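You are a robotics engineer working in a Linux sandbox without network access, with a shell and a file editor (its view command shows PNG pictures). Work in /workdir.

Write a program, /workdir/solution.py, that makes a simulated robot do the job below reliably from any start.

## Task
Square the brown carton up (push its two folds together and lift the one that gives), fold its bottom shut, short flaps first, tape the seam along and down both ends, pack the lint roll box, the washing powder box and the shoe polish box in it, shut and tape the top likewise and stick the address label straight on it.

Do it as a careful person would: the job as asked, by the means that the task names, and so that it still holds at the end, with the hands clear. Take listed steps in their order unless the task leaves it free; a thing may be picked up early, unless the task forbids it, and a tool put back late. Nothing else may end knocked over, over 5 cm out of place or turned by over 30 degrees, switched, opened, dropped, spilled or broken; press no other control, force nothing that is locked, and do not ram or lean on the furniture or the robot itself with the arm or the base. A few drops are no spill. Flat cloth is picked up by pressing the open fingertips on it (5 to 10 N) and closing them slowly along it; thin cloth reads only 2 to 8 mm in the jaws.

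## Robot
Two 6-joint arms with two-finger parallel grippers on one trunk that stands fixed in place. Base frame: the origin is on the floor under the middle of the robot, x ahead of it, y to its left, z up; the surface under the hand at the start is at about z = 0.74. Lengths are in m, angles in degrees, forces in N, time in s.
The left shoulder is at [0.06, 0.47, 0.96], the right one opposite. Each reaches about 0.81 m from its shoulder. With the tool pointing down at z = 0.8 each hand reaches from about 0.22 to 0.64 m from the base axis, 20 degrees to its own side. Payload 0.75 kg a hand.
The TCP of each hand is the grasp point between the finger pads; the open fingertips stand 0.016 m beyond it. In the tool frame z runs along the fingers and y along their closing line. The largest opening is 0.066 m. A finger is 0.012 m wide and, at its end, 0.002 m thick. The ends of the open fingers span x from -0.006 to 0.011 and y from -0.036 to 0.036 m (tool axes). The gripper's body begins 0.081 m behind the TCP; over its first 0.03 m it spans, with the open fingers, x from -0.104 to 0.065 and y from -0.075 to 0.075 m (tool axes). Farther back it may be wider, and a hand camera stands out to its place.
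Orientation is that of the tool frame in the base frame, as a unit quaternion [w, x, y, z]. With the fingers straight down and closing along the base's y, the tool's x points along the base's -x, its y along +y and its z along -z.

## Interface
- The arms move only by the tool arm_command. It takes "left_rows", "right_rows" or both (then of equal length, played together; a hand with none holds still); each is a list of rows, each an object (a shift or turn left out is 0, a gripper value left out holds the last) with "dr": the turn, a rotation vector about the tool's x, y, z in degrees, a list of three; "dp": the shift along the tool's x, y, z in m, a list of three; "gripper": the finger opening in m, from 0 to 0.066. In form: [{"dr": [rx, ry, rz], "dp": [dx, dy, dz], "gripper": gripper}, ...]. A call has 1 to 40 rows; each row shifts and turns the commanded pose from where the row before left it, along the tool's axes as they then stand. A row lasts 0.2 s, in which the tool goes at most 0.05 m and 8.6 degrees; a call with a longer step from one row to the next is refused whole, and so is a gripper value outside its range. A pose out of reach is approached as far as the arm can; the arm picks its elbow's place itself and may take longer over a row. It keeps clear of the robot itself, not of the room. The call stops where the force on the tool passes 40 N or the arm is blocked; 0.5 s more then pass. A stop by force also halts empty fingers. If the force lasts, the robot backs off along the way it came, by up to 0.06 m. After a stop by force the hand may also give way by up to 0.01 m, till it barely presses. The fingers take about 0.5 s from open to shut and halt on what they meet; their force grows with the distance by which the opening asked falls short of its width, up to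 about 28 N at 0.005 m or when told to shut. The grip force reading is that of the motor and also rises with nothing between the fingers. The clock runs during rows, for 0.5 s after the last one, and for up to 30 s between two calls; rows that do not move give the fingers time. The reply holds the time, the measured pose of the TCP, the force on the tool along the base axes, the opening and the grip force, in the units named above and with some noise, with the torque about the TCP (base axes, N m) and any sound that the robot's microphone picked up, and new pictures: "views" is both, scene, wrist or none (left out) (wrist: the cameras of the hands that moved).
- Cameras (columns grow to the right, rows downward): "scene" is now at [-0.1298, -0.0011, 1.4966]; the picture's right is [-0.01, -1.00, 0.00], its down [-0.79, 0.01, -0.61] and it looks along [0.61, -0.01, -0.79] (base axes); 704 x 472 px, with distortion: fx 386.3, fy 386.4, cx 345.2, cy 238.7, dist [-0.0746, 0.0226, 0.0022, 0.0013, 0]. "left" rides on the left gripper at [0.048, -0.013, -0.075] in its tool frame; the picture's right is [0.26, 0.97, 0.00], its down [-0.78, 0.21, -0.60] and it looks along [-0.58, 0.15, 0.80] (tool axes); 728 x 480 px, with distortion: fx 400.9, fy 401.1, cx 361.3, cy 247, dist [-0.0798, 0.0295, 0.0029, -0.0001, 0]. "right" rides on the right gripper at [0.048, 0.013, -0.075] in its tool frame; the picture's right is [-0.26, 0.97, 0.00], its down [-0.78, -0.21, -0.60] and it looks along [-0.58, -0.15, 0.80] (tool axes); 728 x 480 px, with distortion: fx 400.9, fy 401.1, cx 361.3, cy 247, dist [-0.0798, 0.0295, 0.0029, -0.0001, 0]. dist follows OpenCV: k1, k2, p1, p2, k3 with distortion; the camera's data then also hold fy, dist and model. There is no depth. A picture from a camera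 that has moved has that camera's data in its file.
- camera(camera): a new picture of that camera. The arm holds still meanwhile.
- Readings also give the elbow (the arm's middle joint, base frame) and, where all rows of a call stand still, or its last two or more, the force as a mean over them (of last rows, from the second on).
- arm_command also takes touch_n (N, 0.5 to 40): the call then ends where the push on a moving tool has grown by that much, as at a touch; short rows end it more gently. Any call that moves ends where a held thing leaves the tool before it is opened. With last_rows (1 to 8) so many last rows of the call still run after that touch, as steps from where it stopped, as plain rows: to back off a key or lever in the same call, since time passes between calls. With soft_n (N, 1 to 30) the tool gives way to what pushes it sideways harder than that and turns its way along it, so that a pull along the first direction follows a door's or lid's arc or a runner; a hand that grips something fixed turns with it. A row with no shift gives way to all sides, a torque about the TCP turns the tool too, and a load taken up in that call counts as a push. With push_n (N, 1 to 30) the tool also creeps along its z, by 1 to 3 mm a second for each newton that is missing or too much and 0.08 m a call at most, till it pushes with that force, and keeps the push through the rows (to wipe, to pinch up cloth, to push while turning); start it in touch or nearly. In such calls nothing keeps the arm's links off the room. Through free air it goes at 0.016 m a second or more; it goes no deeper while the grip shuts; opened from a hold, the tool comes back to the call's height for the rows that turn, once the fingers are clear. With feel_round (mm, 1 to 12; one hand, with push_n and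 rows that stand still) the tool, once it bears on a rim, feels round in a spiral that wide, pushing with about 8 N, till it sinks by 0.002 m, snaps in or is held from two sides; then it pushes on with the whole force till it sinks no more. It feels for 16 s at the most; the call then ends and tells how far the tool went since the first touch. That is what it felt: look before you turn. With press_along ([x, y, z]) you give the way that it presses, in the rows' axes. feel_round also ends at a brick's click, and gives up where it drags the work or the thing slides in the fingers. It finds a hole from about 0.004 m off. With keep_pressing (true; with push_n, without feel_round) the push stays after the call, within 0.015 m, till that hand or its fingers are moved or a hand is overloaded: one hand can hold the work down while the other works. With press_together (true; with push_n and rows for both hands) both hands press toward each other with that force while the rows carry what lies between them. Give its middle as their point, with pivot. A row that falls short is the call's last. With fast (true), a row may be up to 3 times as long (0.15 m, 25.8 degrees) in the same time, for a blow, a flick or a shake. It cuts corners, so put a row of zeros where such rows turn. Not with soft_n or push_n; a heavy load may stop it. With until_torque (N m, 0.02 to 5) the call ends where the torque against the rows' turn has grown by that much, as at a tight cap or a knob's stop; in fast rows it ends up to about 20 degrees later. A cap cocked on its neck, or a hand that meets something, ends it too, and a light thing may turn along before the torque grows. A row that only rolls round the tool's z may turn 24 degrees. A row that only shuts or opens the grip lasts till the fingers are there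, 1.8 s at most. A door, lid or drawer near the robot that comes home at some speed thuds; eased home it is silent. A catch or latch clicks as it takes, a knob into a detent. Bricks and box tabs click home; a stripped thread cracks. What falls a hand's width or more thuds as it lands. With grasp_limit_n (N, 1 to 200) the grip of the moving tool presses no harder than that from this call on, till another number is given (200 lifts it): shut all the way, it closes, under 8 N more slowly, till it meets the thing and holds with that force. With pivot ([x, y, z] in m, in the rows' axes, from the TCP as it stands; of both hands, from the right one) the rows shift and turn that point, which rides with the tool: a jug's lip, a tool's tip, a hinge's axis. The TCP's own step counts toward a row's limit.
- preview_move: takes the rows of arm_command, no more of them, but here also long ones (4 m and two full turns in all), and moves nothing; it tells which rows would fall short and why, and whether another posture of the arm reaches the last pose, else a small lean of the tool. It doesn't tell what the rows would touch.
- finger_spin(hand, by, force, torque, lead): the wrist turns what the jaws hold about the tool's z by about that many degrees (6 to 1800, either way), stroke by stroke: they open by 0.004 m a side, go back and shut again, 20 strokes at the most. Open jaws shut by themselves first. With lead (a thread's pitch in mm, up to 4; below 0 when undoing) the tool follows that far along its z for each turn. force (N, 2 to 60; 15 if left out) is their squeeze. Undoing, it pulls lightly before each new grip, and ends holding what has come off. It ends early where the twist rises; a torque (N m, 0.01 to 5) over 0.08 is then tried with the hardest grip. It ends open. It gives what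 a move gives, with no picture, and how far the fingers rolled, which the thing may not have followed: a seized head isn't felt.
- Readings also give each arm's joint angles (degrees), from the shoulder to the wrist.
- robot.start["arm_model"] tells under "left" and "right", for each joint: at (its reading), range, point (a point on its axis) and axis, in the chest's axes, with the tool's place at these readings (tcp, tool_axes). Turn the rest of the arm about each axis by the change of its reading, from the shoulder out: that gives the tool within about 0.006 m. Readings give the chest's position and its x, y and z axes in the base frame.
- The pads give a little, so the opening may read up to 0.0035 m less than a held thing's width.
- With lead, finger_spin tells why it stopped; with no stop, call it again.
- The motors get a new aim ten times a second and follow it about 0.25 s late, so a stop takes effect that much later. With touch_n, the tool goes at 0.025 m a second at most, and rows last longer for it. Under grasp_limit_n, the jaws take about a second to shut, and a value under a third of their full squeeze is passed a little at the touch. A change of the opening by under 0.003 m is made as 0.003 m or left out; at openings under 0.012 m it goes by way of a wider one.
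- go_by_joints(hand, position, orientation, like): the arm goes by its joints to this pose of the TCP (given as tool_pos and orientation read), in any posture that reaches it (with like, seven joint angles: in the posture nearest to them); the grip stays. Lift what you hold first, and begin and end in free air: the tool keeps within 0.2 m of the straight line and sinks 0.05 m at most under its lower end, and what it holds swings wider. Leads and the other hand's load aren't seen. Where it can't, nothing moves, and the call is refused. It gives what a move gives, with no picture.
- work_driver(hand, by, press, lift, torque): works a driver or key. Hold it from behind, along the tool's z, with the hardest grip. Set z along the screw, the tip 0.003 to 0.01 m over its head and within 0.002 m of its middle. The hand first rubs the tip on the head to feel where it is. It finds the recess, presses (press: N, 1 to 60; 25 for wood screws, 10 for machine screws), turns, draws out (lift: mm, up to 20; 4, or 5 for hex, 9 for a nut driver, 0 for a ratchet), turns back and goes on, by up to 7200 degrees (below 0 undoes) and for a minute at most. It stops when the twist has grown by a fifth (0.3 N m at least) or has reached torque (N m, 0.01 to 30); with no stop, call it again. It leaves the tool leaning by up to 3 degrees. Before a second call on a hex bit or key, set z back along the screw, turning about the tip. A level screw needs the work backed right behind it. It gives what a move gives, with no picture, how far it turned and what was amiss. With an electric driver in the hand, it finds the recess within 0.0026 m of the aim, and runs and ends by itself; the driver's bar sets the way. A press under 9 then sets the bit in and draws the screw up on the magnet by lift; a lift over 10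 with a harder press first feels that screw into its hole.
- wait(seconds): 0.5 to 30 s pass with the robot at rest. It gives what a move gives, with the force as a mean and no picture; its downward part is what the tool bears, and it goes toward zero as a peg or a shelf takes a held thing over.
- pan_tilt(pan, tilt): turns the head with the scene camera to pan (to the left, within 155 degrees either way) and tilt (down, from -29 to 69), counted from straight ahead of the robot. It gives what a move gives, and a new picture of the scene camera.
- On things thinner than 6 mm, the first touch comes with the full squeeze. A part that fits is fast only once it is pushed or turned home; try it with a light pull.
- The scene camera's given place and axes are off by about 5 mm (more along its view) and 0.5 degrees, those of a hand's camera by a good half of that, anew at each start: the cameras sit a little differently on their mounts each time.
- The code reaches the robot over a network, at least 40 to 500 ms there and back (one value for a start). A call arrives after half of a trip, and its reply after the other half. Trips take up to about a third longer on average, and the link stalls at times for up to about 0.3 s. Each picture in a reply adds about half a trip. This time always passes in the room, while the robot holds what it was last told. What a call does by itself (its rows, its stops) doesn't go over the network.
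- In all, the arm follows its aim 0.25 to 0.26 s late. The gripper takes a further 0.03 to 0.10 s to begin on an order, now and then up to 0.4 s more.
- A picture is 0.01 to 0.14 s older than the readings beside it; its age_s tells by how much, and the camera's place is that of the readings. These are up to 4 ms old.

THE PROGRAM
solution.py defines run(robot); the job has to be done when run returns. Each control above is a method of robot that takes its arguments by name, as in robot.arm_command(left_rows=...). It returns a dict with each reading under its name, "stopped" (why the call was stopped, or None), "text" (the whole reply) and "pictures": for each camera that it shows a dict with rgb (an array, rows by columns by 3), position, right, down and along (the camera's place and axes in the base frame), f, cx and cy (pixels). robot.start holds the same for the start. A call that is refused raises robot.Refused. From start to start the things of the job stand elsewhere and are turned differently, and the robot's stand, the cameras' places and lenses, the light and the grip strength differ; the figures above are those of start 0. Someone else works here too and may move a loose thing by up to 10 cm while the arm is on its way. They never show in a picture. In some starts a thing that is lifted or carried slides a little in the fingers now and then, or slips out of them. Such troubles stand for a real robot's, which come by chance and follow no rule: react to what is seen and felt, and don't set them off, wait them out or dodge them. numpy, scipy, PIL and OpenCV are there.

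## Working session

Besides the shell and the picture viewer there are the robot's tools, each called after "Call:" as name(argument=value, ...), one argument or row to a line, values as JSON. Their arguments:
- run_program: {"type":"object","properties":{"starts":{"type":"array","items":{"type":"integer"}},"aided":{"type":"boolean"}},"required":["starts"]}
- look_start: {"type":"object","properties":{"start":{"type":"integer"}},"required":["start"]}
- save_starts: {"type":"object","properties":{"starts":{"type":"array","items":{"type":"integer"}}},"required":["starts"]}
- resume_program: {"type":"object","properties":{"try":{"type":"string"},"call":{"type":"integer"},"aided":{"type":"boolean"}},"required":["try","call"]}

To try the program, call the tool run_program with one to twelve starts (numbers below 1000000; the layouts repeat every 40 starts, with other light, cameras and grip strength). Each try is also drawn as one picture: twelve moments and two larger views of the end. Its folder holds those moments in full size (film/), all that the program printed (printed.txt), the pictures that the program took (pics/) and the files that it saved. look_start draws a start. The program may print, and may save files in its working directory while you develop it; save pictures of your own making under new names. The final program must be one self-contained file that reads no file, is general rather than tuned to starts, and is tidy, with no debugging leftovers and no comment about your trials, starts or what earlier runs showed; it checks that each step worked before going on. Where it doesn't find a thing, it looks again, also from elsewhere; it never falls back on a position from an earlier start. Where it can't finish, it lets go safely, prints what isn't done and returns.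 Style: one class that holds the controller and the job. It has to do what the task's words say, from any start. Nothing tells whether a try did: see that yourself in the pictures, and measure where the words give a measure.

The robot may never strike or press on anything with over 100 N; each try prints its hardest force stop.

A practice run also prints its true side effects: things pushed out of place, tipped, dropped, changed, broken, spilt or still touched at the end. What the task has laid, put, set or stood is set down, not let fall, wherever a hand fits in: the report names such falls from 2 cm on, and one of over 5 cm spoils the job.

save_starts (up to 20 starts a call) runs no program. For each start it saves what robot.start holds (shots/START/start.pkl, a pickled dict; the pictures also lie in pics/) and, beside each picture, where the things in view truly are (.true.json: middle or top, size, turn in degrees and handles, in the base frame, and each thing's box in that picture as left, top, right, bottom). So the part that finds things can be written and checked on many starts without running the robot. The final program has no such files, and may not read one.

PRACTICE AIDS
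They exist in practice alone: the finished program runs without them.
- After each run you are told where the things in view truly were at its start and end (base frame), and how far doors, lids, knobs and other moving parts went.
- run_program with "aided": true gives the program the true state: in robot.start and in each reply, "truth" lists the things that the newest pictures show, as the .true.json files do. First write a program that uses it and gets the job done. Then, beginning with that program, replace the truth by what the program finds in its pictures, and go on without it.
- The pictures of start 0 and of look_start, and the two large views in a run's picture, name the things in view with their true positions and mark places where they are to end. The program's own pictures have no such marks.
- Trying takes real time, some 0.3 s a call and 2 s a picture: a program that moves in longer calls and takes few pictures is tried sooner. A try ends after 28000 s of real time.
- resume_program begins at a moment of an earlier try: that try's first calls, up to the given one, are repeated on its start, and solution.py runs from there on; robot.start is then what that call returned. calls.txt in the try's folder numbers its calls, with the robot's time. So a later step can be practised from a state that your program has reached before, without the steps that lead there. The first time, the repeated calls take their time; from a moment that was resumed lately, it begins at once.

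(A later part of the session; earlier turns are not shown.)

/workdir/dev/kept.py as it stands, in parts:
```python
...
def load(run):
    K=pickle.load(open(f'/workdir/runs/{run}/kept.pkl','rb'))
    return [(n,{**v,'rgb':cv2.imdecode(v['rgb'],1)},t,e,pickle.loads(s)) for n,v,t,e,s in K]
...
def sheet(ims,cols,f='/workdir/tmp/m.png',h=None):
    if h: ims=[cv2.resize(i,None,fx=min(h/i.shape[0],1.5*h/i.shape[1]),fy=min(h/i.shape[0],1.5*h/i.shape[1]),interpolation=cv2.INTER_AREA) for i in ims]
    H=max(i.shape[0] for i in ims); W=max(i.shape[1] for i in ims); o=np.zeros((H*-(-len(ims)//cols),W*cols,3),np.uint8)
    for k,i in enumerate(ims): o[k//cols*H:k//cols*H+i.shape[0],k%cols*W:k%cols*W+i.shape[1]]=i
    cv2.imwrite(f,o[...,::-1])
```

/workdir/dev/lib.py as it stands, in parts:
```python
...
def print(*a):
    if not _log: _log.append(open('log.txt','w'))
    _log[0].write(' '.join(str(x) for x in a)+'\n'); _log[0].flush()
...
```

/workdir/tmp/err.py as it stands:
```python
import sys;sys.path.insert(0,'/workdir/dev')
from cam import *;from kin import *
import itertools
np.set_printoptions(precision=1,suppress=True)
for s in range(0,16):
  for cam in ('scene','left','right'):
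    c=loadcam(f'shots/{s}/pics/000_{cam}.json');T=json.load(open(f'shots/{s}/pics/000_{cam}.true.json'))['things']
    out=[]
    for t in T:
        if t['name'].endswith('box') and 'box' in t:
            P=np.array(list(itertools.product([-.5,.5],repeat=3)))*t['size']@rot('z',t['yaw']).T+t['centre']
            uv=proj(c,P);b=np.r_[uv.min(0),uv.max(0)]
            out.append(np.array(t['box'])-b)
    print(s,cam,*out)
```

```bash
cd /workdir; cat src/d_ctrl.py src/i_tape.py src/l_job.py
```

```text
class Packer:
    """The controller of the two arms, and the job."""

    def __init__(self, robot):
        self.robot, self.reading, self.heard = robot, robot.start, []
        self.error = {camera: np.zeros(12) for camera in HANDS + ("scene",)}
        self.opening = {hand: OPEN for hand in HANDS}
        self.held = {hand: np.zeros((0, 4)) for hand in HANDS}
        self.payload = {hand: (0.0, NONE) for hand in HANDS}
        self.aim, self.aim_joints, self.sent, self.trim, self.drag = {}, {}, {}, {}, {}
        self.obstacles = {"platform": block((-0.117, 0, 0.79), 0, (0.6, 1.3, 0.086)),
                          "leaflets": block((0.96, 0, 0.85), 0, (0.4, 2, 0.3)),
                          "other work": block((0.6, 0.7, 0.78), 0, (0.56, 0.6, 0.1)),
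                          "head": block((-0.25, 0, 1.3), 0, (0.3, 0.16, 0.9))}
        self.wood, self.things, self.way_back, self.filled = {}, {}, {}, LONG - 0.003
        self.carton = self.height = self.lower = self.gun = self.gun_home = self.least_swing = None
        for hand in HANDS:
            self.adopt(hand)

    # Readings

    def call(self, control, **arguments):
        reply = getattr(self.robot, control)(**arguments)
        if "left_tool_pos" in reply:
            self.reading = reply
        self.heard += [line for line in reply["text"].split("\n") if line.startswith("heard")]
        if self.gun is not None and self.width("right") < 0.012:
            self.gun = None
            for hand in HANDS:
                self.adopt(hand)
            raise GunDropped("the tape gun has slipped from the hand")
        return reply

    def read_pose(self, hand):
        w, x, y, z = self.reading[hand + "_orientation"]
        return np.array(self.reading[hand + "_tool_pos"]), Rotation.from_quat([x, y, z, w]).as_matrix()

    def joints(self, hand):
        """The true joint angles; the finer reading of the tool's pose sharpens them."""
        q = np.delete(self.reading[hand + "_joint angles"], 2)
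        (place, axes), model = self.read_pose(hand), forward(hand, q)
        q = q + self.joint_change(hand, q, place - model[0], to_vector(axes @ model[1].T))
        return q + self.error[hand][:6]

    def joint_change(self, hand, q, shift, twist):
        scale = vec(1, 1, 1, 0.2, 0.2, 0.2)
        slopes = jacobian(hand, q) * scale[:, None]
        return np.linalg.solve(slopes.T @ slopes + 4e-4 * np.eye(6), slopes.T @ (np.r_[np.degrees(shift), twist] * scale))

    def pose(self, hand):
        return at(*forward(hand, self.joints(hand))[:2], NONE)

    def point(self, hand, tool_point=TIP):
        place, axes, _ = self.pose(hand)
        return place + axes @ tool_point

    def width(self, hand):
        return self.reading[hand + "_width"]

    def adopt(self, hand):
        """Takes the hand's present pose as its aim, as the robot does after a stop."""
        self.aim_joints[hand], self.aim[hand], self.sent[hand] = self.joints(hand), self.pose(hand), self.read_pose(hand)
        self.trim[hand], self.drag[hand] = np.zeros(6), np.zeros(6)

    def shoot(self, camera, head=None):
        """A picture with its camera's pose as read; head is the pan and tilt for the scene camera."""
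        if head is None or np.abs(np.subtract(self.reading["head pan, tilt"], head)).max() < 1:
            picture = self.call("camera", camera=camera)["pictures"][camera]
        else:
            picture = self.call("pan_tilt", pan=float(head[0]), tilt=float(head[1]))["pictures"][camera]
        shot = {key: picture[key] for key in ("f", "fy", "cx", "cy", "dist")}
        shot.update(camera=camera, rgb=np.ascontiguousarray(picture["rgb"], np.uint8), place=np.array(picture["position"]),
                    axes=frame(np.array(picture["along"]), x=np.array(picture["right"])),
                    arms=[self.spheres(hand, self.joints(hand)) for hand in HANDS])
        if camera in HANDS:
            shot["q"] = self.joints(camera) - self.error[camera][:6]
        return shot

    # Room for the arms

    def spheres(self, hand, q, opening=None):
        """The hand, what it holds, the forearm and the upper arm (last twelve rows)."""
        tcp, axes, elbow, wrist = forward(hand, q)
        tool = np.r_[hand_spheres(self.opening[hand] if opening is None else opening), self.held[hand]]
        return np.r_[placed(tool, (tcp, axes)), rod(wrist, elbow, 0.042, 7), rod(elbow, shoulder(hand), 0.045, 5)]

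    def room(self, hand, path, opening=None, ignore=(), extra=(), fingers=True, partner=True):
        """The least distance from anything at each posture of a path."""
        boxes = [box for name, box in self.obstacles.items() if not name.startswith(tuple(ignore))] + list(extra)
        others = rod(shoulder(hand), shoulder(hand) - 0.12 * Z, 0.08, 3)
        if partner:
            others = np.r_[others, self.spheres(OTHER[hand], self.aim_joints[OTHER[hand]])]
        gaps = []
        for q in path:
            body = self.spheres(hand, q, opening)[0 if fingers else 10:]
            gap = min(gap_between(body[:-8], others), gap_between(body[:-13], body[-4:]),
                      (body[:, 2] - body[:, 3]).min() - TABLE, *(gap_to(body[:-2], box) for box in boxes))
            gaps.append(min(gap, gap_between(body, others[3:])) if partner else gap)
        return np.array(gaps)

    def trace(self, hand, waypoints, start=None):
        """Joint paths along waypoints within the joints' ranges: from a start, or with reach to spare for each bend of the wrist."""
        dense = [waypoints[0]]
        for a, b in zip(waypoints, waypoints[1:]):
            count = steps(a, b, 0.03, 12)
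            dense += [between(a, b, (i + 1) / count) for i in range(count)]
        paths = []
        for q in inverse(hand, dense[0]) if start is None else [start]:
            path = []
            for waypoint in dense:
                last, q = q, nearest(hand, waypoint, q, 0.008 if start is None else 0)
                if q is None or margin(q - self.error[hand][:6]) < 2 or np.abs(q - last).max() > 50:
                    break
                path.append(q)
            else:
                paths.append(np.array(path))
        return paths

    def ease(self, hand, path):
        """How well a joint path keeps from the joints' ends, a straight wrist and a stretched elbow; 1 at best."""
        return min(1, min(map(margin, path)) / 15, np.abs(path[:, 4]).min() / 25, (path[:, 2].min() - 20) / 25)

    def workable(self, hand, waypoints, least=0.004, **options):
        return any(self.ease(hand, path) > 0.15 and self.room(hand, path, partner=False, **options).min() > least
                   for path in self.trace(hand, waypoints))

    def easiest(self, hand, choices, enough=0.6):
        """The first list of waypoints that the arm follows with enough ease, or else the one with the most."""
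        return max(choices, key=lambda waypoints: min(enough, max((self.ease(hand, path) for path in self.trace(hand, waypoints)), default=-9)))

    def route(self, hand, goal):
        """Postures that lead through free air to the goal."""
        start, random = self.aim_joints[hand], np.random.default_rng(0)
        ends = self.room(hand, [start, goal]) - 0.004

        def free(a, b):
            path = np.linspace(a, b, int(np.abs(b - a).max() / 4) + 2)
            need = np.minimum(ends[0] + 0.001 * np.abs(path - start).max(1), ends[1] + 0.001 * np.abs(path - goal).max(1))
            return all(self.room(hand, [path[i]])[0] >= min(need[i], 0.03) for i in random.permutation(len(path)))

        if free(start, goal):
            return [goal]
        trees = [[start]], [[goal]]
        for attempt in range(3000):
            near, far = trees[attempt % 2], trees[1 - attempt % 2]
            branch = near[random.integers(len(near)) if attempt > 150 else 0]
            via = branch[-1] + random.random() * (far[0][0] - branch[-1]) * (attempt % 3 > 0)
            via = via + random.normal(size=6) * vec(15, 15, 15, 25, 20, 25) * min(2, 0.4 + attempt / 100)
            if margin(via) < 8 or via[2] < 20 or not free(branch[-1], via):
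                continue
            near.append(branch + [via])
            for other in sorted(far, key=lambda b: np.abs(b[-1] - via).sum())[:2] + far[:1]:
                if free(via, other[-1]):
                    way = near[-1] + other[::-1]
                    return (way[::-1] if attempt % 2 else way)[1:]
        raise Failed(f"the {hand} arm finds no free way")

    # Motion

    def command(self, hand, q, load):
        """The pose to ask for, so that the soft joints come to q and the tool exerts the load."""
        self.drag[hand] = np.clip(self.drag[hand] + (q - self.aim_joints[hand]) / 0.5, -1, 1)
        self.aim_joints[hand] = q
        weight, centre = self.payload[hand]
        load = load + np.r_[weight * Z, np.cross(forward(hand, q)[1] @ centre, weight * Z)]
        ask = (q - self.error[hand][:6] + SAG * own_weight(hand, q) + FRICTION * self.drag[hand] + self.trim[hand]
               + jacobian(hand, q).T @ load / STIFFNESS)
        return forward(hand, np.clip(ask, LIMITS[:, 0] + 0.3, LIMITS[:, 1] - 0.3))[:2]

    def play(self, poses, grip, **options):
        """Sends the hands through lists of commanded poses; false if the robot stopped short."""
        rows = {hand: [] for hand in poses}
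        for goals in zip(*poses.values()):
            legs = {hand: (at(*self.sent[hand], NONE), at(*goal, NONE)) for hand, goal in zip(poses, goals)}
            count = max(steps(a, b, 0.048, 8.3) for a, b in legs.values())
            for (hand, (a, b)), i in itertools.product(legs.items(), range(count)):
                (place, axes), self.sent[hand] = self.sent[hand], between(a, b, (i + 1) / count)[:2]
                rows[hand].append({"dp": (axes.T @ (self.sent[hand][0] - place)).tolist(),
                                   "dr": to_vector(axes.T @ self.sent[hand][1]).tolist(),
                                   **({"gripper": float(grip[hand])} if hand in grip else {})})
        self.opening.update(grip)
        for first in range(0, len(rows[next(iter(rows))]), 40):
            reply = self.call("arm_command", **{hand + "_rows": rows[hand][first:first + 40] for hand in rows}, **options)
            if reply["stopped"] or "out of reach" in reply["text"]:
                for hand in rows:
                    self.adopt(hand)
                return False
        return True

    def move(self, paths, step=0.02, angle=6, grip=None, hold=0, **options):
        """Moves the hands together along equally long lists of waypoints, by so much a row."""
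        aims = {hand: [(self.aim[hand], self.aim_joints[hand])] for hand in paths}
        for goals in zip(*paths.values()):
            legs = {hand: (aims[hand][-1][0], goal) for hand, goal in zip(paths, goals)}
            count = max(max(steps(a, b, step, angle), int(np.linalg.norm(b[2][:3] - a[2][:3]) / 3)) for a, b in legs.values())
            for (hand, (a, b)), i in itertools.product(legs.items(), range(count)):
                waypoint = between(a, b, (i + 1) / count)
                q = nearest(hand, waypoint, aims[hand][-1][1], -0.008)
                if q is None or margin(q - self.error[hand][:6]) < -3:
                    raise Failed(f"the {hand} arm can't follow its path")
                aims[hand].append((waypoint, q))
        poses = {}
        for hand, path in aims.items():
            poses[hand] = [self.command(hand, q, waypoint[2]) for waypoint, q in path[1:]]
            poses[hand] += poses[hand][-1:] * hold
            self.aim[hand] = path[-1][0]
        return self.play(poses, grip or {}, **options)

    def go(self, hand, *waypoints, grip=None, **options):
        return self.move({hand: waypoints}, grip=None if grip is None else {hand: grip}, **options)

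    def shift(self, hand, by, **options):
        return self.go(hand, shifted(self.aim[hand], by), **options)

    def set_grip(self, hand, opening, force=200):
        return self.go(hand, self.aim[hand], grip=opening, hold=3 if force == 200 else 6, grasp_limit_n=force)

    def settle(self, *hands, within=0.002, but=(), rounds=4):
        """Trims the command till the fingertips are at their aim, except along the given directions."""
        for _ in range(rounds):
            astray = {}
            for hand in hands:
                place, axes, _ = self.pose(hand)
                miss, twist = self.aim[hand][0] - place, to_vector(self.aim[hand][1] @ axes.T)
                for direction in but:
                    miss, twist = miss - direction * (direction @ miss), NONE
                if np.linalg.norm(miss) > within or np.linalg.norm(twist) > 600 * within:
                    change = self.joint_change(hand, self.aim_joints[hand], miss, twist)
                    turning_back = change * np.sign(self.drag[hand]) < -0.1
                    self.drag[hand] = np.where(turning_back, 0.35 * np.sign(change), self.drag[hand])
                    self.trim[hand] = np.clip(self.trim[hand] + 0.8 * change, -4, 4)
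                    astray[hand] = [self.aim[hand]]
            if not astray or not self.move(astray, hold=1):
                return

    def jump(self, hand, q):
        """Goes to a posture nearby by the joints, which also ties the rows' commanded pose down anew."""
        self.trim[hand] = np.zeros(6)
        place, axes = self.sent[hand] = self.command(hand, q, np.zeros(6))
        self.aim[hand] = at(*forward(hand, q)[:2], NONE)
        x, y, z, w = Rotation.from_matrix(axes).as_quat().tolist()
        try:
            stopped = self.call("go_by_joints", hand=hand, position=place.tolist(), orientation=[w, x, y, z],
                                like=np.insert(q - self.error[hand][:6], 2, 0).tolist())["stopped"]
        except self.robot.Refused:
            stopped = True
        if stopped:
            self.adopt(hand)
        return not stopped

    def swing(self, hand, goal):
        """Turns the joints evenly to a posture. Rows leave the bend of a straight wrist open, so it passes that by the joints."""
        def rest_of_way():
            return np.linspace(self.aim_joints[hand], goal, int(np.abs(goal - self.aim_joints[hand]).max() / 6) + 2)

        if np.abs(rest_of_way()[:, 4]).min() < 15 and all(self.jump(hand, q) for q in rest_of_way()[:0:-10][::-1]):
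            return True
        return (self.play({hand: [self.command(hand, q, np.zeros(6)) for q in rest_of_way()[1:]]}, {})
                and np.abs(self.joints(hand) - goal).max() < 40)

    def travel(self, hand, goal, grip=None):
        """Takes the arm through free air to a posture."""
        if grip is not None and grip != self.opening[hand]:
            self.set_grip(hand, grip)
        for _ in range(4):
            if all(self.swing(hand, via) for via in self.route(hand, goal)):
                self.jump(hand, goal)
                if np.abs(self.joints(hand) - goal).max() < 15:
                    return
            log("astray", self.joints(hand), goal)
< truncated lines 273-327 >
...xes)), (4.0, origin + axes @ vec(0.02, -0.01, 0))

    def dangling(self, pitch):
        """The waypoint at which the gun hangs beside the carton, in line with the seam."""
        return at(vec(0.47, -0.37, 1.12), sloping(heading(self.carton[2] - 90), pitch), NONE)

    def measure_gun(self):
        """Finds how the gun sits in the jaws; false if it isn't there."""
        place, axes, _ = self.pose("right")

        def model(p):
            origin, turned = gun_in_hand(p)
            return gun_shape(place + axes @ origin, axes @ turned)

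        views = [self.look(head=(-15, 45)), self.look("left")]
        views[1]["arms"][0] = self.spheres("left", self.joints("left"), OPEN + 0.02)
        pose, quality = max((fit(views, model, (self.gun[0] + swing, 0, 0, self.gun[3], 0), (5, 3, 3, 0.008, 0.003), "gun")
                             for swing in (0, -8, 8)), key=lambda found: found[1])
        log("gun", pose, quality); self.gun_truth()
        if quality > 0.2:
            self.hold_gun(pose)
        return quality > 0.2

    def raise_gun(self, path, swing):
        """Takes the gun up along a path; false if it doesn't come."""
        if not self.trace("right", [self.aim["right"], *path], self.aim_joints["right"]):
            self.approach("right", path)
        self.go("right", shifted(path[1], 0.04 * Z))
        self.settle("right")
        self.pinch("right", path[1:2], 15)
        self.hold_gun((swing + 3, 0, 0, *SLIP)); self.peek_gun()
        if not self.go("right", *path[2:-1], step=0.015, hold=1):
            self.lay_gun(path[1::-1])
            return False
        self.set_grip("right", 0); self.peek_gun()
        self.go("right", path[-1])
        self.forget("gun"); self.mark("raised")
        return True

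    def lay_gun(self, path):
        self.go("right", *path[:-1], step=0.012, hold=1); self.peek('red tape gun')
        self.gun = None
        self.let_go("right", 0.055, 0.09 * Z)

    def take_gun(self):
        """Picks the gun up and brings it to the far end of the seam."""
        self.plan_swing()
        for _ in range(5):
            with contextlib.suppress(GunDropped):
                self.approach("right", self.gun_path(self.things["gun"], self.least_swing), 0.055)
                if self.refine("gun", "right", "scene") and self.raise_gun(self.gun_path(self.things["gun"], self.least_swing), self.least_swing):
                    self.approach("right", [self.dangling(90), self.dangling(55)])
                    self.carton_stayed(0.03)
                    self.go("right", self.dangling(55), self.rolling(-0.16, 0.035, 15), hold=2)
                    if self.measure_gun():
                        return
                    self.put_gun_back()
            self.restore_gun()
        raise Failed("the tape gun can't be picked up")

    def topple_gun(self, place, lie):
        """Tips the gun from its edge onto a side."""
        origin, axes = lying_gun(place, lie)
        along, handle = heading(place[2]), origin + axes @ GRIP
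        for way in (-np.sign(lie), np.sign(lie)):
            edge = vec(*place[:2], TABLE) + 0.024 * way * heading(place[2] - 90)
            arc = [at(edge + tip @ (handle - edge), tip @ turn(Z, wrap(place[2], 180)) @ DOWN, NONE)
                   for tip in (turn(along, way * angle) for angle in (0, 15, 30, 48))]
            if self.workable("right", [shifted(arc[0], 0.1 * Z), *arc], 0, opening=0.03, ignore=["gun"], fingers=False):
                self.approach("right", [shifted(arc[0], 0.1 * Z), *arc], OPEN)
                self.pinch("right", arc[:1], 15)
                self.go("right", *arc[1:], step=0.006, hold=1)
                return self.let_go("right", away=0.1 * Z)
        raise Failed("the fallen tape gun is out of reach")

    def bring_gun_home(self, place, lie):
        """Raises the gun till it hangs straight from the hand, and lays it down in its own place with its hub up."""
        place = place + (lie > 0) * 2 * GRIP[1] * heading(place[2] - 90)
        for spin in (180, 0):
            up, down = self.gun_path(place, 0, 0, spin), self.gun_path(self.gun_home, 0, SLIP[0], spin + lie)[::-1]
            if self.workable("right", up, 0, opening=0.055, ignore=["gun"], fingers=False) and self.trace("right", down):
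                self.approach("right", up, 0.055)
                if self.raise_gun(up, 0):
                    self.approach("right", down)
                    self.lay_gun(down)
                return
        raise Failed("the fallen tape gun is out of reach")

    def restore_gun(self):
        """Sees to it that the gun lies in its own place with its hub up."""
        for _ in range(6):
            self.let_go("right", 0.055, 0.03 * Z)
            self.rest("right")
            self.forget("gun")
            place, lie = self.find_fallen_gun()
            if lie == 0 and np.all(np.abs(place - self.gun_home) < (0.022, 0.022, 12)):
                return self.note("gun", place)
            self.obstacles["gun"] = bounds(gun_model(lie)(place)[0], place[2])
            with contextlib.suppress(GunDropped):
                (self.topple_gun if lie % 180 else self.bring_gun_home)(place, lie)
        raise Failed("the tape gun doesn't get back to its place")

    def plan_swing(self):
        """The less the gun is swung in the jaws, the firmer they hold it: finds the least that lets the arm reach the whole seam."""
        for self.least_swing in range(28, 50, 3):
            self.gun = vec(self.least_swing, 0, 0, *SLIP)
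            if any(self.ease("right", path) > 0.4 for path in self.trace("right", [self.rolling(*stage) for stage in SEAM])):
                break
        self.gun = None; log("least swing", self.least_swing)

    def put_gun_back(self):
        path = self.gun_path(self.gun_home, self.gun[0], self.gun[3])[::-1]
        self.go("right", self.dangling(55), self.dangling(90))
        self.approach("right", path)
        self.lay_gun(path)
        self.note("gun", self.gun_home)

    def rolling(self, s, z, lean, push=0.0, press=0.0):
        """The waypoint with the roller's axis at s along the seam and z over it, and the gun leaning back.

        A push along the seam turns the gun a little in the jaws. In the air and at the near end it is canted to spare the arm."""
        middle, along, _ = self.rim()
        pose = self.gun + vec(0, np.interp(lean, (0, 20), (1, 0)) - 1.3 * push, 0, 0, 0)
        cant = max(0, self.least_swing - pose[0] + np.interp(lean, (-50, -33), (7, 0)) + np.interp(z, (0.015, 0.035), (0, 12)))
        origin, axes = gun_in_hand(pose)
        upright = frame(heading(self.carton[2] + 90), x=along * sin(lean) - Z * cos(lean))
        return at(middle + s * along + z * Z, upright @ turn(Y, cant) @ axes.T, origin + axes @ ROLLER, push * along - press * Z)

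    def roll(self, *stages):
        """Runs the roller through stages; true if tape was heard to come off the roll."""
        self.heard.clear()
        self.go("right", *(self.rolling(*stage) for stage in stages), step=0.008, angle=3, hold=1)
        self.peek_gun()
        return "rip" in "".join(self.heard)

    def roller_lead(self):
        """How far the roller has run ahead of its aim, as it does when it loses what it bears on."""
        origin, axes = gun_in_hand(self.gun)
        roller = origin + axes @ ROLLER
        lead = self.point("right", roller) - self.aim["right"][0] - self.aim["right"][1] @ roller
        log("lead", lead @ self.rim()[1], lead[2])
        return lead

    def steadying(self):
        """Waypoints on which the left hand holds the carton down beside the seam."""
        middle, along, right = self.rim()
        hold = at(middle + 0.04 * along - 0.055 * right, sloping(heading(self.carton[2] + 124), 42), vec(0.011, 0, 0.016), -19 * Z)
        return [shifted(hold, 0.04 * Z), shifted(hold, NONE), hold]

    def tape_far_end(self):
        """Sticks the tape's end to the far wall and rolls it up over the edge."""
        wall, along = -LONG - ROLLER_RADIUS, self.rim()[1]
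        self.roll((-0.16, TAIL, 18))
        self.settle("right")
        for push in (4.8, 5.4, 6.6):
            self.roll((wall - 0.005, TAIL, 18), (wall, TAIL, 18, push))
            wall += np.clip(self.roller_lead() @ along, -0.008, 0.008)
            if self.roll((wall, TAIL, 18, push), (wall, -0.016, 18, push), (wall, -0.009, 18, 3.6)):
                break
        else:
            raise Failed("the tape doesn't take on the far end")
        on_wall = self.roller_lead()
        for z in (0.006, 0.012, 0.018, 0.024):
            self.roll((wall, z, 18, 3.2))
            if (self.roller_lead() - on_wall) @ along > 0.013:
                break
        for s, rise in ((-0.088, 0.01), (-0.08, 0.016), (-0.072, 0.024)):
            self.roll((s - 0.006, z + rise, 18), (s, ON_TOP, 18, 0.5, 1), (s, ON_TOP, 18, 0.5, 8))
            lead = self.roller_lead()
            if min(lead @ along, lead[2]) > -0.01:
                return
            self.roll((wall, z + rise, 18))
        raise Failed("the roller doesn't get onto the carton")

    def tape_near_end(self):
        """Rolls the tape over the near edge and down the wall, and tips the gun so that its blade cuts it."""
        wall, sink = LONG + ROLLER_RADIUS, np.clip(self.roller_lead()[2], -0.012, 0.006)
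        below, tail = sink - 0.018, sink + TAIL
        for s in wall + np.arange(-3, 4) * 0.008:
            self.roll((s, ON_TOP + sink, -45, 0, 6))
            if self.roller_lead()[2] < -0.007:
                break
        lean = next((lean for lean in (-67, -65, -63, -61) if any(self.room("right", path, ignore=["carton"]).min() > 0.01 for path in self.trace(
            "right", [self.rolling(s + 0.018, below, lean), self.rolling(wall, tail, lean, -4.8)]))), -59)
        self.roll((s + 0.018, sink - 0.006, -50), (s + 0.018, below, lean))
        self.settle("right", but=[self.rim()[1]], rounds=2)
        self.roll((wall, below, lean, -4.8))
        self.roll((wall, tail, lean, -4.8))
        self.roll((wall + 0.05, tail + 0.006, -32))
        self.go("right", *(self.rolling(*stage) for stage in ((wall + 0.05, 0.04, -32), (0, 0.07, 0), (-0.17, 0.04, 5))))

    def lay_tape(self):
        """Lays one strip up the far end, along the seam and down the near end."""
        self.tape_far_end()
        self.roll((-0.035, ON_TOP, 18, 0.5, 8.5)); self.mark("half")
        self.lift_off("left", 0.04)
        path = self.steadying()
        self.approach("left", path, 0)
        self.go("left", *path[1:], step=0.008)
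        self.roll((0, ON_TOP, 4, 0.5, 8.5), (0.04, ON_TOP, -13, 0.5, 8), (0.065, ON_TOP, -26, 0.5, 7.5)); self.mark("edge")
        self.tape_near_end()
        self.lift_off("left")

    def tape_share(self, view, first, last, offsets):
        """The share of a line along the seam or down an end where tape shows, against the bare card on both sides."""
        right = self.rim()[2]

        def tint(offset):
            return sample(view["colour"], project(view, np.linspace(first, last, 20) + offset * right))[:, :2].sum(1)

        return np.mean(np.max([tint(offset) for offset in offsets], 0) - np.median([tint(-0.058), tint(0.058)]) > 0.18)

    def taped(self):
        """Whether the flaps stay shut and tape shows all along the seam and down both ends."""
        self.rest(*HANDS)
        view, fits = self.look(), []
        for angle in (90, 50):
            self.carton[6:] = angle
            fits.append(self.fit_carton(view, search=not fits or fits[0][1] < 0.25))
        self.carton = best_fit(fits, -1)
        self.find_carton()
        if self.carton[6] < 90:
            return False
        (middle, along, _), near, out = self.rim(), self.look(), heading(self.carton[2] + 165)
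        self.approach("right", [at(middle - LONG * along + 0.1 * out + 0.01 * Z, frame(-0.2 * out - Z, x=out))], OPEN)
        shares = [self.tape_share(near, middle - 0.104 * along, middle + 0.104 * along, [offset]) for offset in (-0.005, 0.005)]
        shares += [self.tape_share(view, edge - 0.008 * Z, edge - 0.036 * Z, (-0.015, 0, 0.015))
                   for view, edge in ((near, middle + LONG * along), (self.look("right"), middle - LONG * along))]
        log("tape", np.array(shares))
        return min(shares) > 0.85

    def tape(self):
        for attempt in range(3):
            if attempt:
                if np.any(np.abs(self.carton[:3] - self.shutting_place()) > (0.025, 0.025, 6)):
                    self.lift_across(self.shutting_place())
                    self.find_carton()
                self.hold_shut()
            self.take_gun(); self.mark("ready")
            try:
                self.lay_tape()
                self.put_gun_back()
            except GunDropped:
                self.lift_off("left", 0.04)
            self.restore_gun()
            if self.taped():
                return
        raise Failed("the tape doesn't cover the seam and both ends")

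    # The job

    def shut(self):
        self.carry_carton(self.shutting_place()); self.mark("carried")
        self.fold_flaps()

    def fill(self):
        self.bend_left_flap(0, -80); self.mark("splayed")
        self.pack()
        self.bend_left_flap(-50, -3)

    def survey(self):
        self.calibrate()
        self.locate("gun", "label", "flat", *GOODS); self.check()
        self.forget("unseen")
        self.gun_home = self.things["gun"]

    def withdraw(self, hand):
        """Sets down what the hand still carries and takes it clear."""
        if hand == "right" and self.gun is not None:
            self.shift(hand, 0.1 * Z)
            self.put_gun_back()
        elif hand in self.way_back:
            self.approach(hand, self.way_back[hand])
            self.go(hand, *self.way_back[hand], step=0.008)
            self.let_go(hand)
        elif self.room(hand, [self.joints(hand)])[0] < 0.02:
            self.let_go(hand, away=NONE)
            self.shift(hand, 0.04 * (Z - self.aim[hand][1][:, 2]))
        self.rest(hand)

    def work(self):
        steps_left = [("find the things", self.survey), ("square the carton up", self.square_up), ("stand it up", self.stand_up),
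                      ("fold the bottom", self.shut), ("tape the bottom", self.tape), ("turn it over", self.turn_over),
                      ("pack the boxes", self.fill), ("fold the top", self.shut), ("tape the top", self.tape),
                      ("stick the label on", self.stick_label)]; self.skip(steps_left)
        try:
            while steps_left:
                steps_left[0][1]()
                steps_left.pop(0); self.stage()
            self.rest(*HANDS)
        except (Failed, self.robot.Refused) as trouble:
            print(f"Stopped: {trouble}. Not done: " + ", ".join(name for name, _ in steps_left)); self.trace_back()
            for hand in reversed(HANDS):
                with contextlib.suppress(Failed, self.robot.Refused):
                    self.withdraw(hand)


def run(robot):
    Packer(robot).work()
```

```bash
cd /workdir; sed -n 268,306p src/d_ctrl.py; sed -n 1,25p src/i_tape.py; cat dev/har.py
```

```text
            if all(self.swing(hand, via) for via in self.route(hand, goal)):
                self.jump(hand, goal)
                if np.abs(self.joints(hand) - goal).max() < 15:
                    return
            log("astray", self.joints(hand), goal)
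            self.adopt(hand)
        raise Failed(f"the {hand} arm is held up on its way")

    def approach(self, hand, waypoints, grip=None):
        """Travels to the first waypoint, in the posture in which the arm can best follow them all."""
        paths = self.trace(hand, waypoints)
        if not paths:
            raise Failed(f"the {hand} arm can't reach its work")
        best = max(paths, key=lambda path: self.ease(hand, path) - np.abs(path[0] - self.aim_joints[hand]).sum() / 1500)
        self.travel(hand, best[0], grip)

    def rest(self, *hands):
        for hand in hands:
            if np.abs(self.aim_joints[hand] - REST).max() > 1:
                self.travel(hand, REST)

    def calibrate(self):
        """Finds the offsets of the joints and camera mounts from pictures taken in many postures."""
        self.obstacles["unseen"] = block((0.5, 0, 0.78), 0, (0.7, 1.4, 0.1))
        self.rest(*HANDS)
        shots = [self.shoot("scene", head) for head in ((15, 50), (-15, 50), (0, 55))]
        for hand in HANDS:
            for q in SURVEY:
                self.travel(hand, q)
                shots.append(self.shoot(hand))
            self.rest(hand)
        self.error, counts = adjust_bundle(shots)
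        if counts[:2].min() < 100 or counts[2] < 20:
            raise Failed("the cameras could not be calibrated")
        for hand in HANDS:
            self.aim_joints[hand] = self.aim_joints[hand] + self.error[hand][:6]
            self.aim[hand] = at(*forward(hand, self.aim_joints[hand])[:2], NONE)
        for camera, error in self.error.items():
            self.wood[camera] = wood_colour([corrected(shot, error) for shot in shots if shot["camera"] == camera])

    # Taping

    def gun_path(self, place, swing, slip=0.0, spin=180):
        """Waypoints that take the lying gun by its handle and raise it about its nose, till it has that swing in the jaws."""
        nose, last = vec(*place[:2], TABLE) + turn(Z, place[2]) @ vec(NOSE, GRIP[1], 0), (105 - swing) / 1.5

        def raised(share, side, yaw, slew):
            axes = turn(Z, place[2] + slew * share)
            return at(nose + axes @ turn(Y, last * share) @ vec(GRIP[0] + slip - NOSE, 0, GRIP[2] + 0.029), axes @ turn(Z, yaw)
                      @ turn(X, side * (1 - share)) @ turn(Y, 15 - 0.5 * last * share) @ DOWN @ turn(Z, spin), NONE)

        arcs = [[raised(share, *(way * vec(*choice))) for share in np.linspace(0, 1, 5)]
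                for choice in ((0, 0, 0), (0, 0, 12), (3, 2, 14), (6, 3, 16)) for way in (1, -1)]
        back = -0.04 * heading(place[2])
        return self.easiest("right", [[shifted(arc[0], 0.08 * Z), *arc, shifted(arc[-1], 0.12 * Z + back)] for arc in arcs], 0.3)

    def hold_gun(self, pose):
        self.gun = vec(*pose)
        origin, axes = gun_in_hand(self.gun)
        self.held["right"], self.payload["right"] = placed(GUN_SPHERES, (origin, axes)), (4.0, origin + axes @ vec(0.02, -0.01, 0))

    def dangling(self, pitch):
        """The waypoint at which the gun hangs beside the carton, in line with the seam."""
        return at(vec(0.47, -0.37, 1.12), sloping(heading(self.carton[2] - 90), pitch), NONE)
import sys,pickle,re,glob,traceback,os,time
sys.path.insert(0,'/workdir/dev')
import job
from job import *
np.set_printoptions(precision=3,suppress=True,linewidth=220)
_f=[]
def log(*a):
    if not _f: _f.append(open('log.txt','w'))
    _f[0].write(' '.join(str(x) for x in a)+'\n'); _f[0].flush()
job.log=log; job.print=log
class Dev(Packer):
    verbose=0; n=0; done=0; until=10; spy=1
    def __init__(s,robot,resume=None):
        s.truth={}; s.lags=[]; s.marks={}; s.kept=[]
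        super().__init__(robot)
        if resume:
            s.marks=pickle.load(open(f'/workdir/runs/{resume[0]}/marks.pkl','rb')); st=pickle.loads(s.marks[resume[1]]); s.__dict__.update(st); s.marks={k:v for k,v in s.marks.items() if k<=resume[1]}
            if s.gun_home is None: s.gun_home=s.things['gun']
            if 'left_tool_pos' in robot.start: assert np.abs(np.subtract(robot.start['right_tool_pos'],s.reading['right_tool_pos'])).max()<.003,'resume mismatch'
    def mark(s,name=''):
        st={k:v for k,v in s.__dict__.items() if k not in ('robot','marks','verbose','lags','kept','until','spy','once')}; st['reading']={k:v for k,v in s.reading.items() if k!='pictures'}
        s.marks[s.n]=pickle.dumps(st); pickle.dump(s.marks,open('marks.pkl','wb')); log(f'== mark {s.n} {name} t={s.reading["time"]:.0f}')
    def call(s,control,**a):
        try: r=super().call(control,**a)
        except s.robot.Refused as e: log('REFUSED',control,e); raise
        except GunDropped: s.n+=1; log('GUN DROPPED',s.heard); s.mark('DROPPED'); raise
        s.n+=1
        if r.get('pictures'):
            for t in r.get('truth') or []:
                s.truth[t['name'].replace('brown carton ','')]=t
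                if t['name'].endswith('wall') and 'now' in t and 'left wall' in s.truth: s.truth['left wall']={**s.truth['left wall'],'now':180-t['now'] if 'back' in t['name'] else t['now']}
        x=[l for l in r['text'].split('\n') if l and not re.match(r'(time|left_|right_|chest|head pan|(left|right) joints allow|stops so|picture)',l)]
        x=[l[:150] for l in x if control in ('arm_command','wait') or r['stopped']]
        if control=='arm_command':
            for h in HANDS:
                if h+'_rows' in a: s.lags.append((h,s.aim_joints[h],s.aim_joints[h]-s.joints(h),s.drag[h],s.trim[h],s.aim[h][2]))
        if x or (s.verbose and control=='arm_command'): log(f'#{s.n}',*[s.brief(h) for h in HANDS if h+'_rows' in a],*x)
        return r
    def brief(s,h):
        return f"{h[0]} {s.point(h)} e{((s.aim[h][0]-s.pose(h)[0])*1000).round().astype(int)} F{np.round(s.reading[h+'_force']).astype(int)} w{s.width(h):.3f} q{s.joints(h).round().astype(int)}"
    def shoot(s,camera,head=None):
        v=super().shoot(camera,head); s.kept.append((s.n,{**v,'rgb':cv2.imencode('.jpg',v['rgb'],[cv2.IMWRITE_JPEG_QUALITY,97,cv2.IMWRITE_JPEG_SAMPLING_FACTOR,cv2.IMWRITE_JPEG_SAMPLING_FACTOR_444])[1]},dict(s.truth),dict(s.error),pickle.dumps((s.carton,s.things,s.wood)))); return v
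    def say(s,*names):
        o=[]
        for n,t in s.truth.items():
            if 'now' in t and (n=='left wall' or 'flap' in n and abs(t['now'])>1.5): o.append(''.join(w[0] if i!=1 or w=='wall' else w[0].upper() for i,w in enumerate(n.replace('back','Kback').split()[:2]))+f"={t['now']:.0f}")
            elif n in ('brown carton',)+names: o.append(f"{n.split()[-1]}:{t.get('centre',t.get('top'))} y{t['yaw']:.0f} t{t.get('tilt')}")
        log(f'#{s.n} T',' '.join(sorted(o)))
    def check(s):
        o=[]
        for n,p in s.things.items():
            t=s.truth.get({'gun':'red tape gun','label':'address label','flat':'inside'}.get(n,n))
            if not t or not s.blocks_of(n): continue
            c=vec(*t['top'][:2],0)+turn(Z,t['yaw'])@vec(.075,.045,0) if n=='flat' else t['centre']
            o.append(f"{n[:4]} {(p[0]-c[0])*1000:.0f},{(p[1]-c[1])*1000:.0f},{wrap(p[2]-t['yaw']-90*(n not in('flat','gun')),180):.0f}")
        log('err',*o)
    def gun_truth(s):
        g=s.truth['red tape gun']; p,R,_=s.pose('right'); v=R.T@(np.array(g['centre'])-g['handles'][0]); o=R.T@(np.array(g['centre'])-p)
        sw=np.degrees(np.arctan2(v[0],v[2])); ln=np.degrees(np.arcsin(v[1]/np.linalg.norm(v)))+10.25
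        A=gun_in_hand((sw,ln,0,0,0))[1]; rol=p+R@(o+A@ROLLER); c=s.truth['brown carton']; a=heading(c['yaw']+180); a=a*np.sign(a@heading(s.carton[2])); r=np.cross(Z,a)
        m=np.array(c['centre']); m=m-r*.076*np.sign((m-s.rim()[0])@r); m[2]=s.rim()[0][2]
        log(f'#{s.n} T gun sw {sw:.1f} play {ln:.1f} grip',(-A.T@o-GRIP).round(3),'roller s,t,z',vec((rol-m)@a,(rol-m)@r,(rol-m)[2]),f'lean {np.degrees(np.arcsin((R@A)[:,0]@a)):.0f}','C',m[:2],c['yaw'],c.get('tilt'),f"w{s.width('right')} N{s.reading['right_finger_force']:.0f} F{np.dot(s.reading['right_force'],a):.1f},{s.reading['right_force'][2]:.1f}",'e',((s.aim['right'][0]-p)*1000).round().astype(int))
    def peek_gun(s):
        if s.spy: s.shoot('scene'); s.gun_truth()
    once=0
    def taped(s): return super().taped() or s.once
    def skip(s,l): del l[s.until:]; del l[:s.done]
    def stage(s): s.done+=1; s.mark(f'STAGE{s.done}')
    def trace_back(s): log(' < '.join(f.name for f in traceback.extract_tb(sys.exc_info()[2])[::-1])); s.peek(*GOODS,'address label','red tape gun'); s.mark('FAILED')
    def peek(s,*names,head=None):
        if s.spy: s.shoot('scene',head); s.say(*names)
def find_mark(st):
    for lg in sorted(glob.glob('/workdir/runs/*/log.txt'),reverse=True):
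        for n,t in re.findall(r'== mark (\d+) \S* t=(\d+)',open(lg).read()):
            if abs(int(t)-st['time'])<15:
                r=pickle.loads(pickle.load(open(lg[:-7]+'marks.pkl','rb'))[int(n)])['reading']
                if all(np.abs(np.subtract(st[h+'_tool_pos'],r[h+'_tool_pos'])).max()<.002 for h in HANDS): log('resumed',lg,n); return lg.split('/')[3],int(n)
    raise KeyError('no mark')
def go(robot,f,resume=None):
    if resume is None and robot.start['time']>5: resume=find_mark(robot.start)
    d=Dev(robot,resume)
    try: f(d)
    except BaseException: log(''.join(traceback.format_exc().splitlines(True)[-7:]))
    pickle.dump(d.kept,open('kept.pkl','wb')); pickle.dump(d.lags,open('lags.pkl','wb'))
```

```bash
cd /workdir; cat dev/off.py; cat dev/ed.py; cat dev/f1.py; cat dev/p.sh
```

```text
from kept import *
job.log=print
class _R: start=pickle.load(open('/workdir/shots/0/start.pkl','rb'))
def state(run=None,call=None):
    k=Packer(_R); k.say=lambda *a:None; k.peek=k.say
    if run: k.__dict__.update(pickle.loads(pickle.load(open(f'/workdir/runs/{run}/marks.pkl','rb'))[call]))
    return k
def why(h,W):
    for q in inverse(h,W[0]):
        o=[]
        for w in W:
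            q=nearest(h,w,q,.008)
            if q is None: o.append('far'); break
            o.append(' '.join(f'{x:.0f}' for x in q)+('!' if margin(q)<2 else ''))
        print(' | '.join(o))
def best(k,h,W,**o):
    P=k.trace(h,W)
    if not P: return None
    p=max(P,key=lambda p:k.ease(h,p)); return round(float(k.ease(h,p)),2),round(float(k.room(h,p,**o).min()*1000))
def getview(run,i=-1):
    n,s,t,e,(c,th,w)=load(run)[i]; v=corrected(s,e[s['camera']]); v['colour']=log_colour(v['rgb'])-w[s['camera']]; return v,t,c
def facegap(k,h,w,opening,flaps=None,skip=10):
    c=k.carton.copy()
    if flaps is not None: c[4:]=flaps
    S=placed(np.r_[hand_spheres(opening),k.held[h]][skip:],w); g=[]
    for f in carton_model(k.height,k.lower)(c)[0]:
        u,v=f[1]-f[0],f[2]-f[1]; g.append(gap_to(S,(f.mean(0),np.c_[unit(u),unit(v),unit(np.cross(u,v))],vec(np.linalg.norm(u)/2,np.linalg.norm(v)/2,.001))))
    return round(min(g)*1000)
def brief(s,h): return f"{h[0]} {s.point(h)} e{((s.aim[h][0]-s.pose(h)[0])*1000).round().astype(int)} F{np.round(s.reading[h+'_force']).astype(int)} M{np.round(s.reading[h+'_moment'],1)} w{s.width(h):.3f} q{s.joints(h).round().astype(int)} dq{(s.aim_joints[h]-s.joints(h)).round(1)}"
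def sub(p,*pairs):
    import glob
    p=glob.glob('/workdir/src/'+p+'*')[0] if '/' not in p else '/workdir/'+p; s=open(p).read()
    for a,b in zip(pairs[::2],pairs[1::2]):
        assert a in s,(p,a); s=s.replace(a,b)
    open(p,'w').write(s)
def method(name,text):
    """replace a def (top level or method) by text"""
    import glob,re
    for p in glob.glob('/workdir/src/*.py'):
        s=open(p).read(); m=re.search(r'^( *)def '+name+r'\(',s,re.M)
        if not m or len(m.group(1))>4: continue
        e=re.search(r'\n\n+(?= {0,%d}\S)'%len(m.group(1)),s[m.start():]); end=m.start()+e.start()+1 if e else len(s)
        open(p,'w').write(s[:m.start()]+text.strip('\n')+'\n'+s[end:] if text else s[:m.start()].rstrip('\n')+'\n'+s[end:]); return
    raise KeyError(name)
from off import *
k=state('152_start52',302); print(k.reading['text'][:900]); print(k.pose('right')[0],k.pose('right')[1][:,2],k.things['gun'])
for w in k.gun_path(k.things['gun'],35.5,-.009)[::-1]: print(w[0],w[1][:,2])
#!/bin/bash
# packing log
cd /workdir; sed -n '/STAGE6\|^resumed/,/STAGE7/p' runs/$1/log.txt | grep -E "box|^packed|^above|^filled|Stopped|stopped" | sed -E 's/ (KB|fB|lB|rB|lw|fT|lT|rT|KT)=-?[0-9]+//g; s/ t90//' | cut -c1-170
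```

```bash
cd /workdir/dev; cat kept.py; cat crop.py; cat > f1.py <<'E'
from off import *
for run in ('160_start52','161_start52','159_start52','158_start52'):
    try: L=load(run)
    except Exception as e: print(run,e); continue
    for i,(n,s,t,e,x) in enumerate(L):
        g=t.get('red tape gun'); print(run,i,n,s['camera'],g and (g['centre'],g['yaw'],g.get('tilt')))
E
python f1.py; ls /workdir/runs | tail -12
```

```text
import sys,pickle; sys.path.insert(0,'/workdir/dev')
from job import *
import job
np.set_printoptions(precision=3,suppress=True,linewidth=200)
def load(run):
    K=pickle.load(open(f'/workdir/runs/{run}/kept.pkl','rb'))
    return [(n,{**v,'rgb':cv2.imdecode(v['rgb'],1)},t,e,pickle.loads(s)) for n,v,t,e,s in K]
def topview(v,z,c=(.45,0),ext=(.3,.55),res=.001):
    P=np.stack(np.meshgrid(c[0]-np.arange(-ext[0],ext[0],res),c[1]-np.arange(-ext[1],ext[1],res),[z],indexing='ij'),-1)[:,:,0]
    u=project(v,P).astype(np.float32); return cv2.remap(v['rgb'],u[...,0],u[...,1],cv2.INTER_CUBIC)
import json
from err import pnp
def startview(n,true=True):
    s=pickle.load(open(f'/workdir/shots/{n}/start.pkl','rb')); p=s['pictures']['scene']; T=json.load(open(f'/workdir/shots/{n}/pics/000_scene.true.json'))['things']
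    v={**p,'camera':'scene','place':np.array(p['position']),'axes':frame(np.array(p['along']),x=np.array(p['right']))}
    if true:
        r=pnp({k:x for k,x in p.items() if k!='rgb'},[t for t in T if t['name'].endswith(('box','label','block'))],704,472)
        if r: v['axes']=from_vector(r[0][:3])@v['axes']; v['place']=v['place']+r[0][3:]/1000
    class R: start=s
    k=Packer(R); v['arms']=[k.spheres(h,k.joints(h)) for h in HANDS]
    return v,{t['name']:t for t in T}
def draw(v,edges,col=(0,255,255),crop=True,zoom=2,faces=(),pad=25):
    u=project(v,edges); H,W=v['rgb'].shape[:2]
    x0,y0=np.maximum(u.min((0,1))-pad,0).astype(int); x1,y1=np.minimum(u.max((0,1))+pad,(W,H)).astype(int)
    im=cv2.resize(v['rgb'][y0:y1,x0:x1],None,fx=zoom,fy=zoom,interpolation=cv2.INTER_CUBIC)
    P=np.concatenate([np.linspace(a,b,int(np.linalg.norm(a-b)/.005)+1) for a,b in edges]); P=P[in_sight(v,P,faces)]
    for p in (project(v,P)-(x0,y0)+.5)*zoom-.5: cv2.circle(im,tuple(np.round(p).astype(int).tolist()),1 if zoom>2.5 else 0,col,-1)
    return im
def sheet(ims,cols,f='/workdir/tmp/m.png',h=None):
    if h: ims=[cv2.resize(i,None,fx=min(h/i.shape[0],1.5*h/i.shape[1]),fy=min(h/i.shape[0],1.5*h/i.shape[1]),interpolation=cv2.INTER_AREA) for i in ims]
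    H=max(i.shape[0] for i in ims); W=max(i.shape[1] for i in ims); o=np.zeros((H*-(-len(ims)//cols),W*cols,3),np.uint8)
    for k,i in enumerate(ims): o[k//cols*H:k//cols*H+i.shape[0],k%cols*W:k%cols*W+i.shape[1]]=i
    cv2.imwrite(f,o[...,::-1])
from off import *
import glob
run=sys.argv[1]; run=glob.glob(f'/workdir/runs/{run}*')[0].split('/')[-1]; K=load(run); z=float(sys.argv[3]) if len(sys.argv)>3 else 2
I=eval(sys.argv[2]) if sys.argv[2]!='all' else range(len(K)); ims=[]; r=int(sys.argv[5]) if len(sys.argv)>5 else 75
for i in I:
    n,v,t,e,s=K[i] if abs(i)<len(K) and sys.argv[2][0]!='(' else min(K,key=lambda k:abs(k[0]-i))
    if v['camera']!='scene': ims.append(cv2.resize(v['rgb'],None,fx=2*r*z/480,fy=2*r*z/480,interpolation=cv2.INTER_AREA)); continue
    c=s[0] if s[0] is not None else (.38,-.08); u=np.clip(project(v,vec(c[0],c[1],.85)).astype(int),r,(704-r,472-r))
    im=cv2.resize(v['rgb'][u[1]-r:u[1]+r,u[0]-r:u[0]+r],None,fx=z,fy=z,interpolation=cv2.INTER_CUBIC); cv2.putText(im,str(n),(3,14),0,.5,(0,255,255)); ims.append(im)
sheet(ims,int(sys.argv[4]) if len(sys.argv)>4 else 5)
160_start52 0 267 scene ([0.441, -0.272, 0.767], 19.0, 176)
160_start52 1 268 scene ([0.441, -0.272, 0.767], 19.0, 176)
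160_start52 2 269 scene ([0.441, -0.272, 0.767], 19.0, 176)
160_start52 3 270 scene ([0.441, -0.272, 0.767], 19.0, 176)
160_start52 4 271 scene ([0.441, -0.272, 0.767], 19.0, 176)
160_start52 5 274 right ([0.441, -0.272, 0.767], 19.0, 176)
160_start52 6 277 right ([0.441, -0.272, 0.767], 19.0, 176)
160_start52 7 283 right ([0.441, -0.272, 0.767], 19.0, 176)
161_start52 [Errno 2] No such file or directory: '/workdir/runs/161_start52/kept.pkl'
159_start52 0 257 right ([0.486, -0.347, 0.769], -6.0, 0)
159_start52 1 258 scene ([0.486, -0.347, 0.769], -6.0, 0)
159_start52 2 271 scene ([0.486, -0.347, 0.769], -6.0, 0)
159_start52 3 272 scene ([0.486, -0.347, 0.769], -6.0, 0)
159_start52 4 273 scene ([0.486, -0.347, 0.769], -6.0, 0)
159_start52 5 274 scene ([0.486, -0.347, 0.769], -6.0, 0)
159_start52 6 275 scene ([0.486, -0.347, 0.769], -6.0, 0)
159_start52 7 278 right ([0.486, -0.347, 0.769], -6.0, 0)
158_start52 [Errno 2] No such file or directory: '/workdir/runs/158_start52/kept.pkl'
153_start42
153_start49
153_start50
153_start54
154_start42
155_start42
156_start42
157_start42
158_start42
159_start52
160_start52
161_start52
```

```bash
cd /workdir/dev; cat > f1.py <<'E'
from off import *
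A=load('160_start52'); B=load('159_start52')
sheet([A[0][1]['rgb'],A[5][1]['rgb'],B[0][1]['rgb'],B[1][1]['rgb']],2)
E
python f1.py
```

```text
(no output)
```

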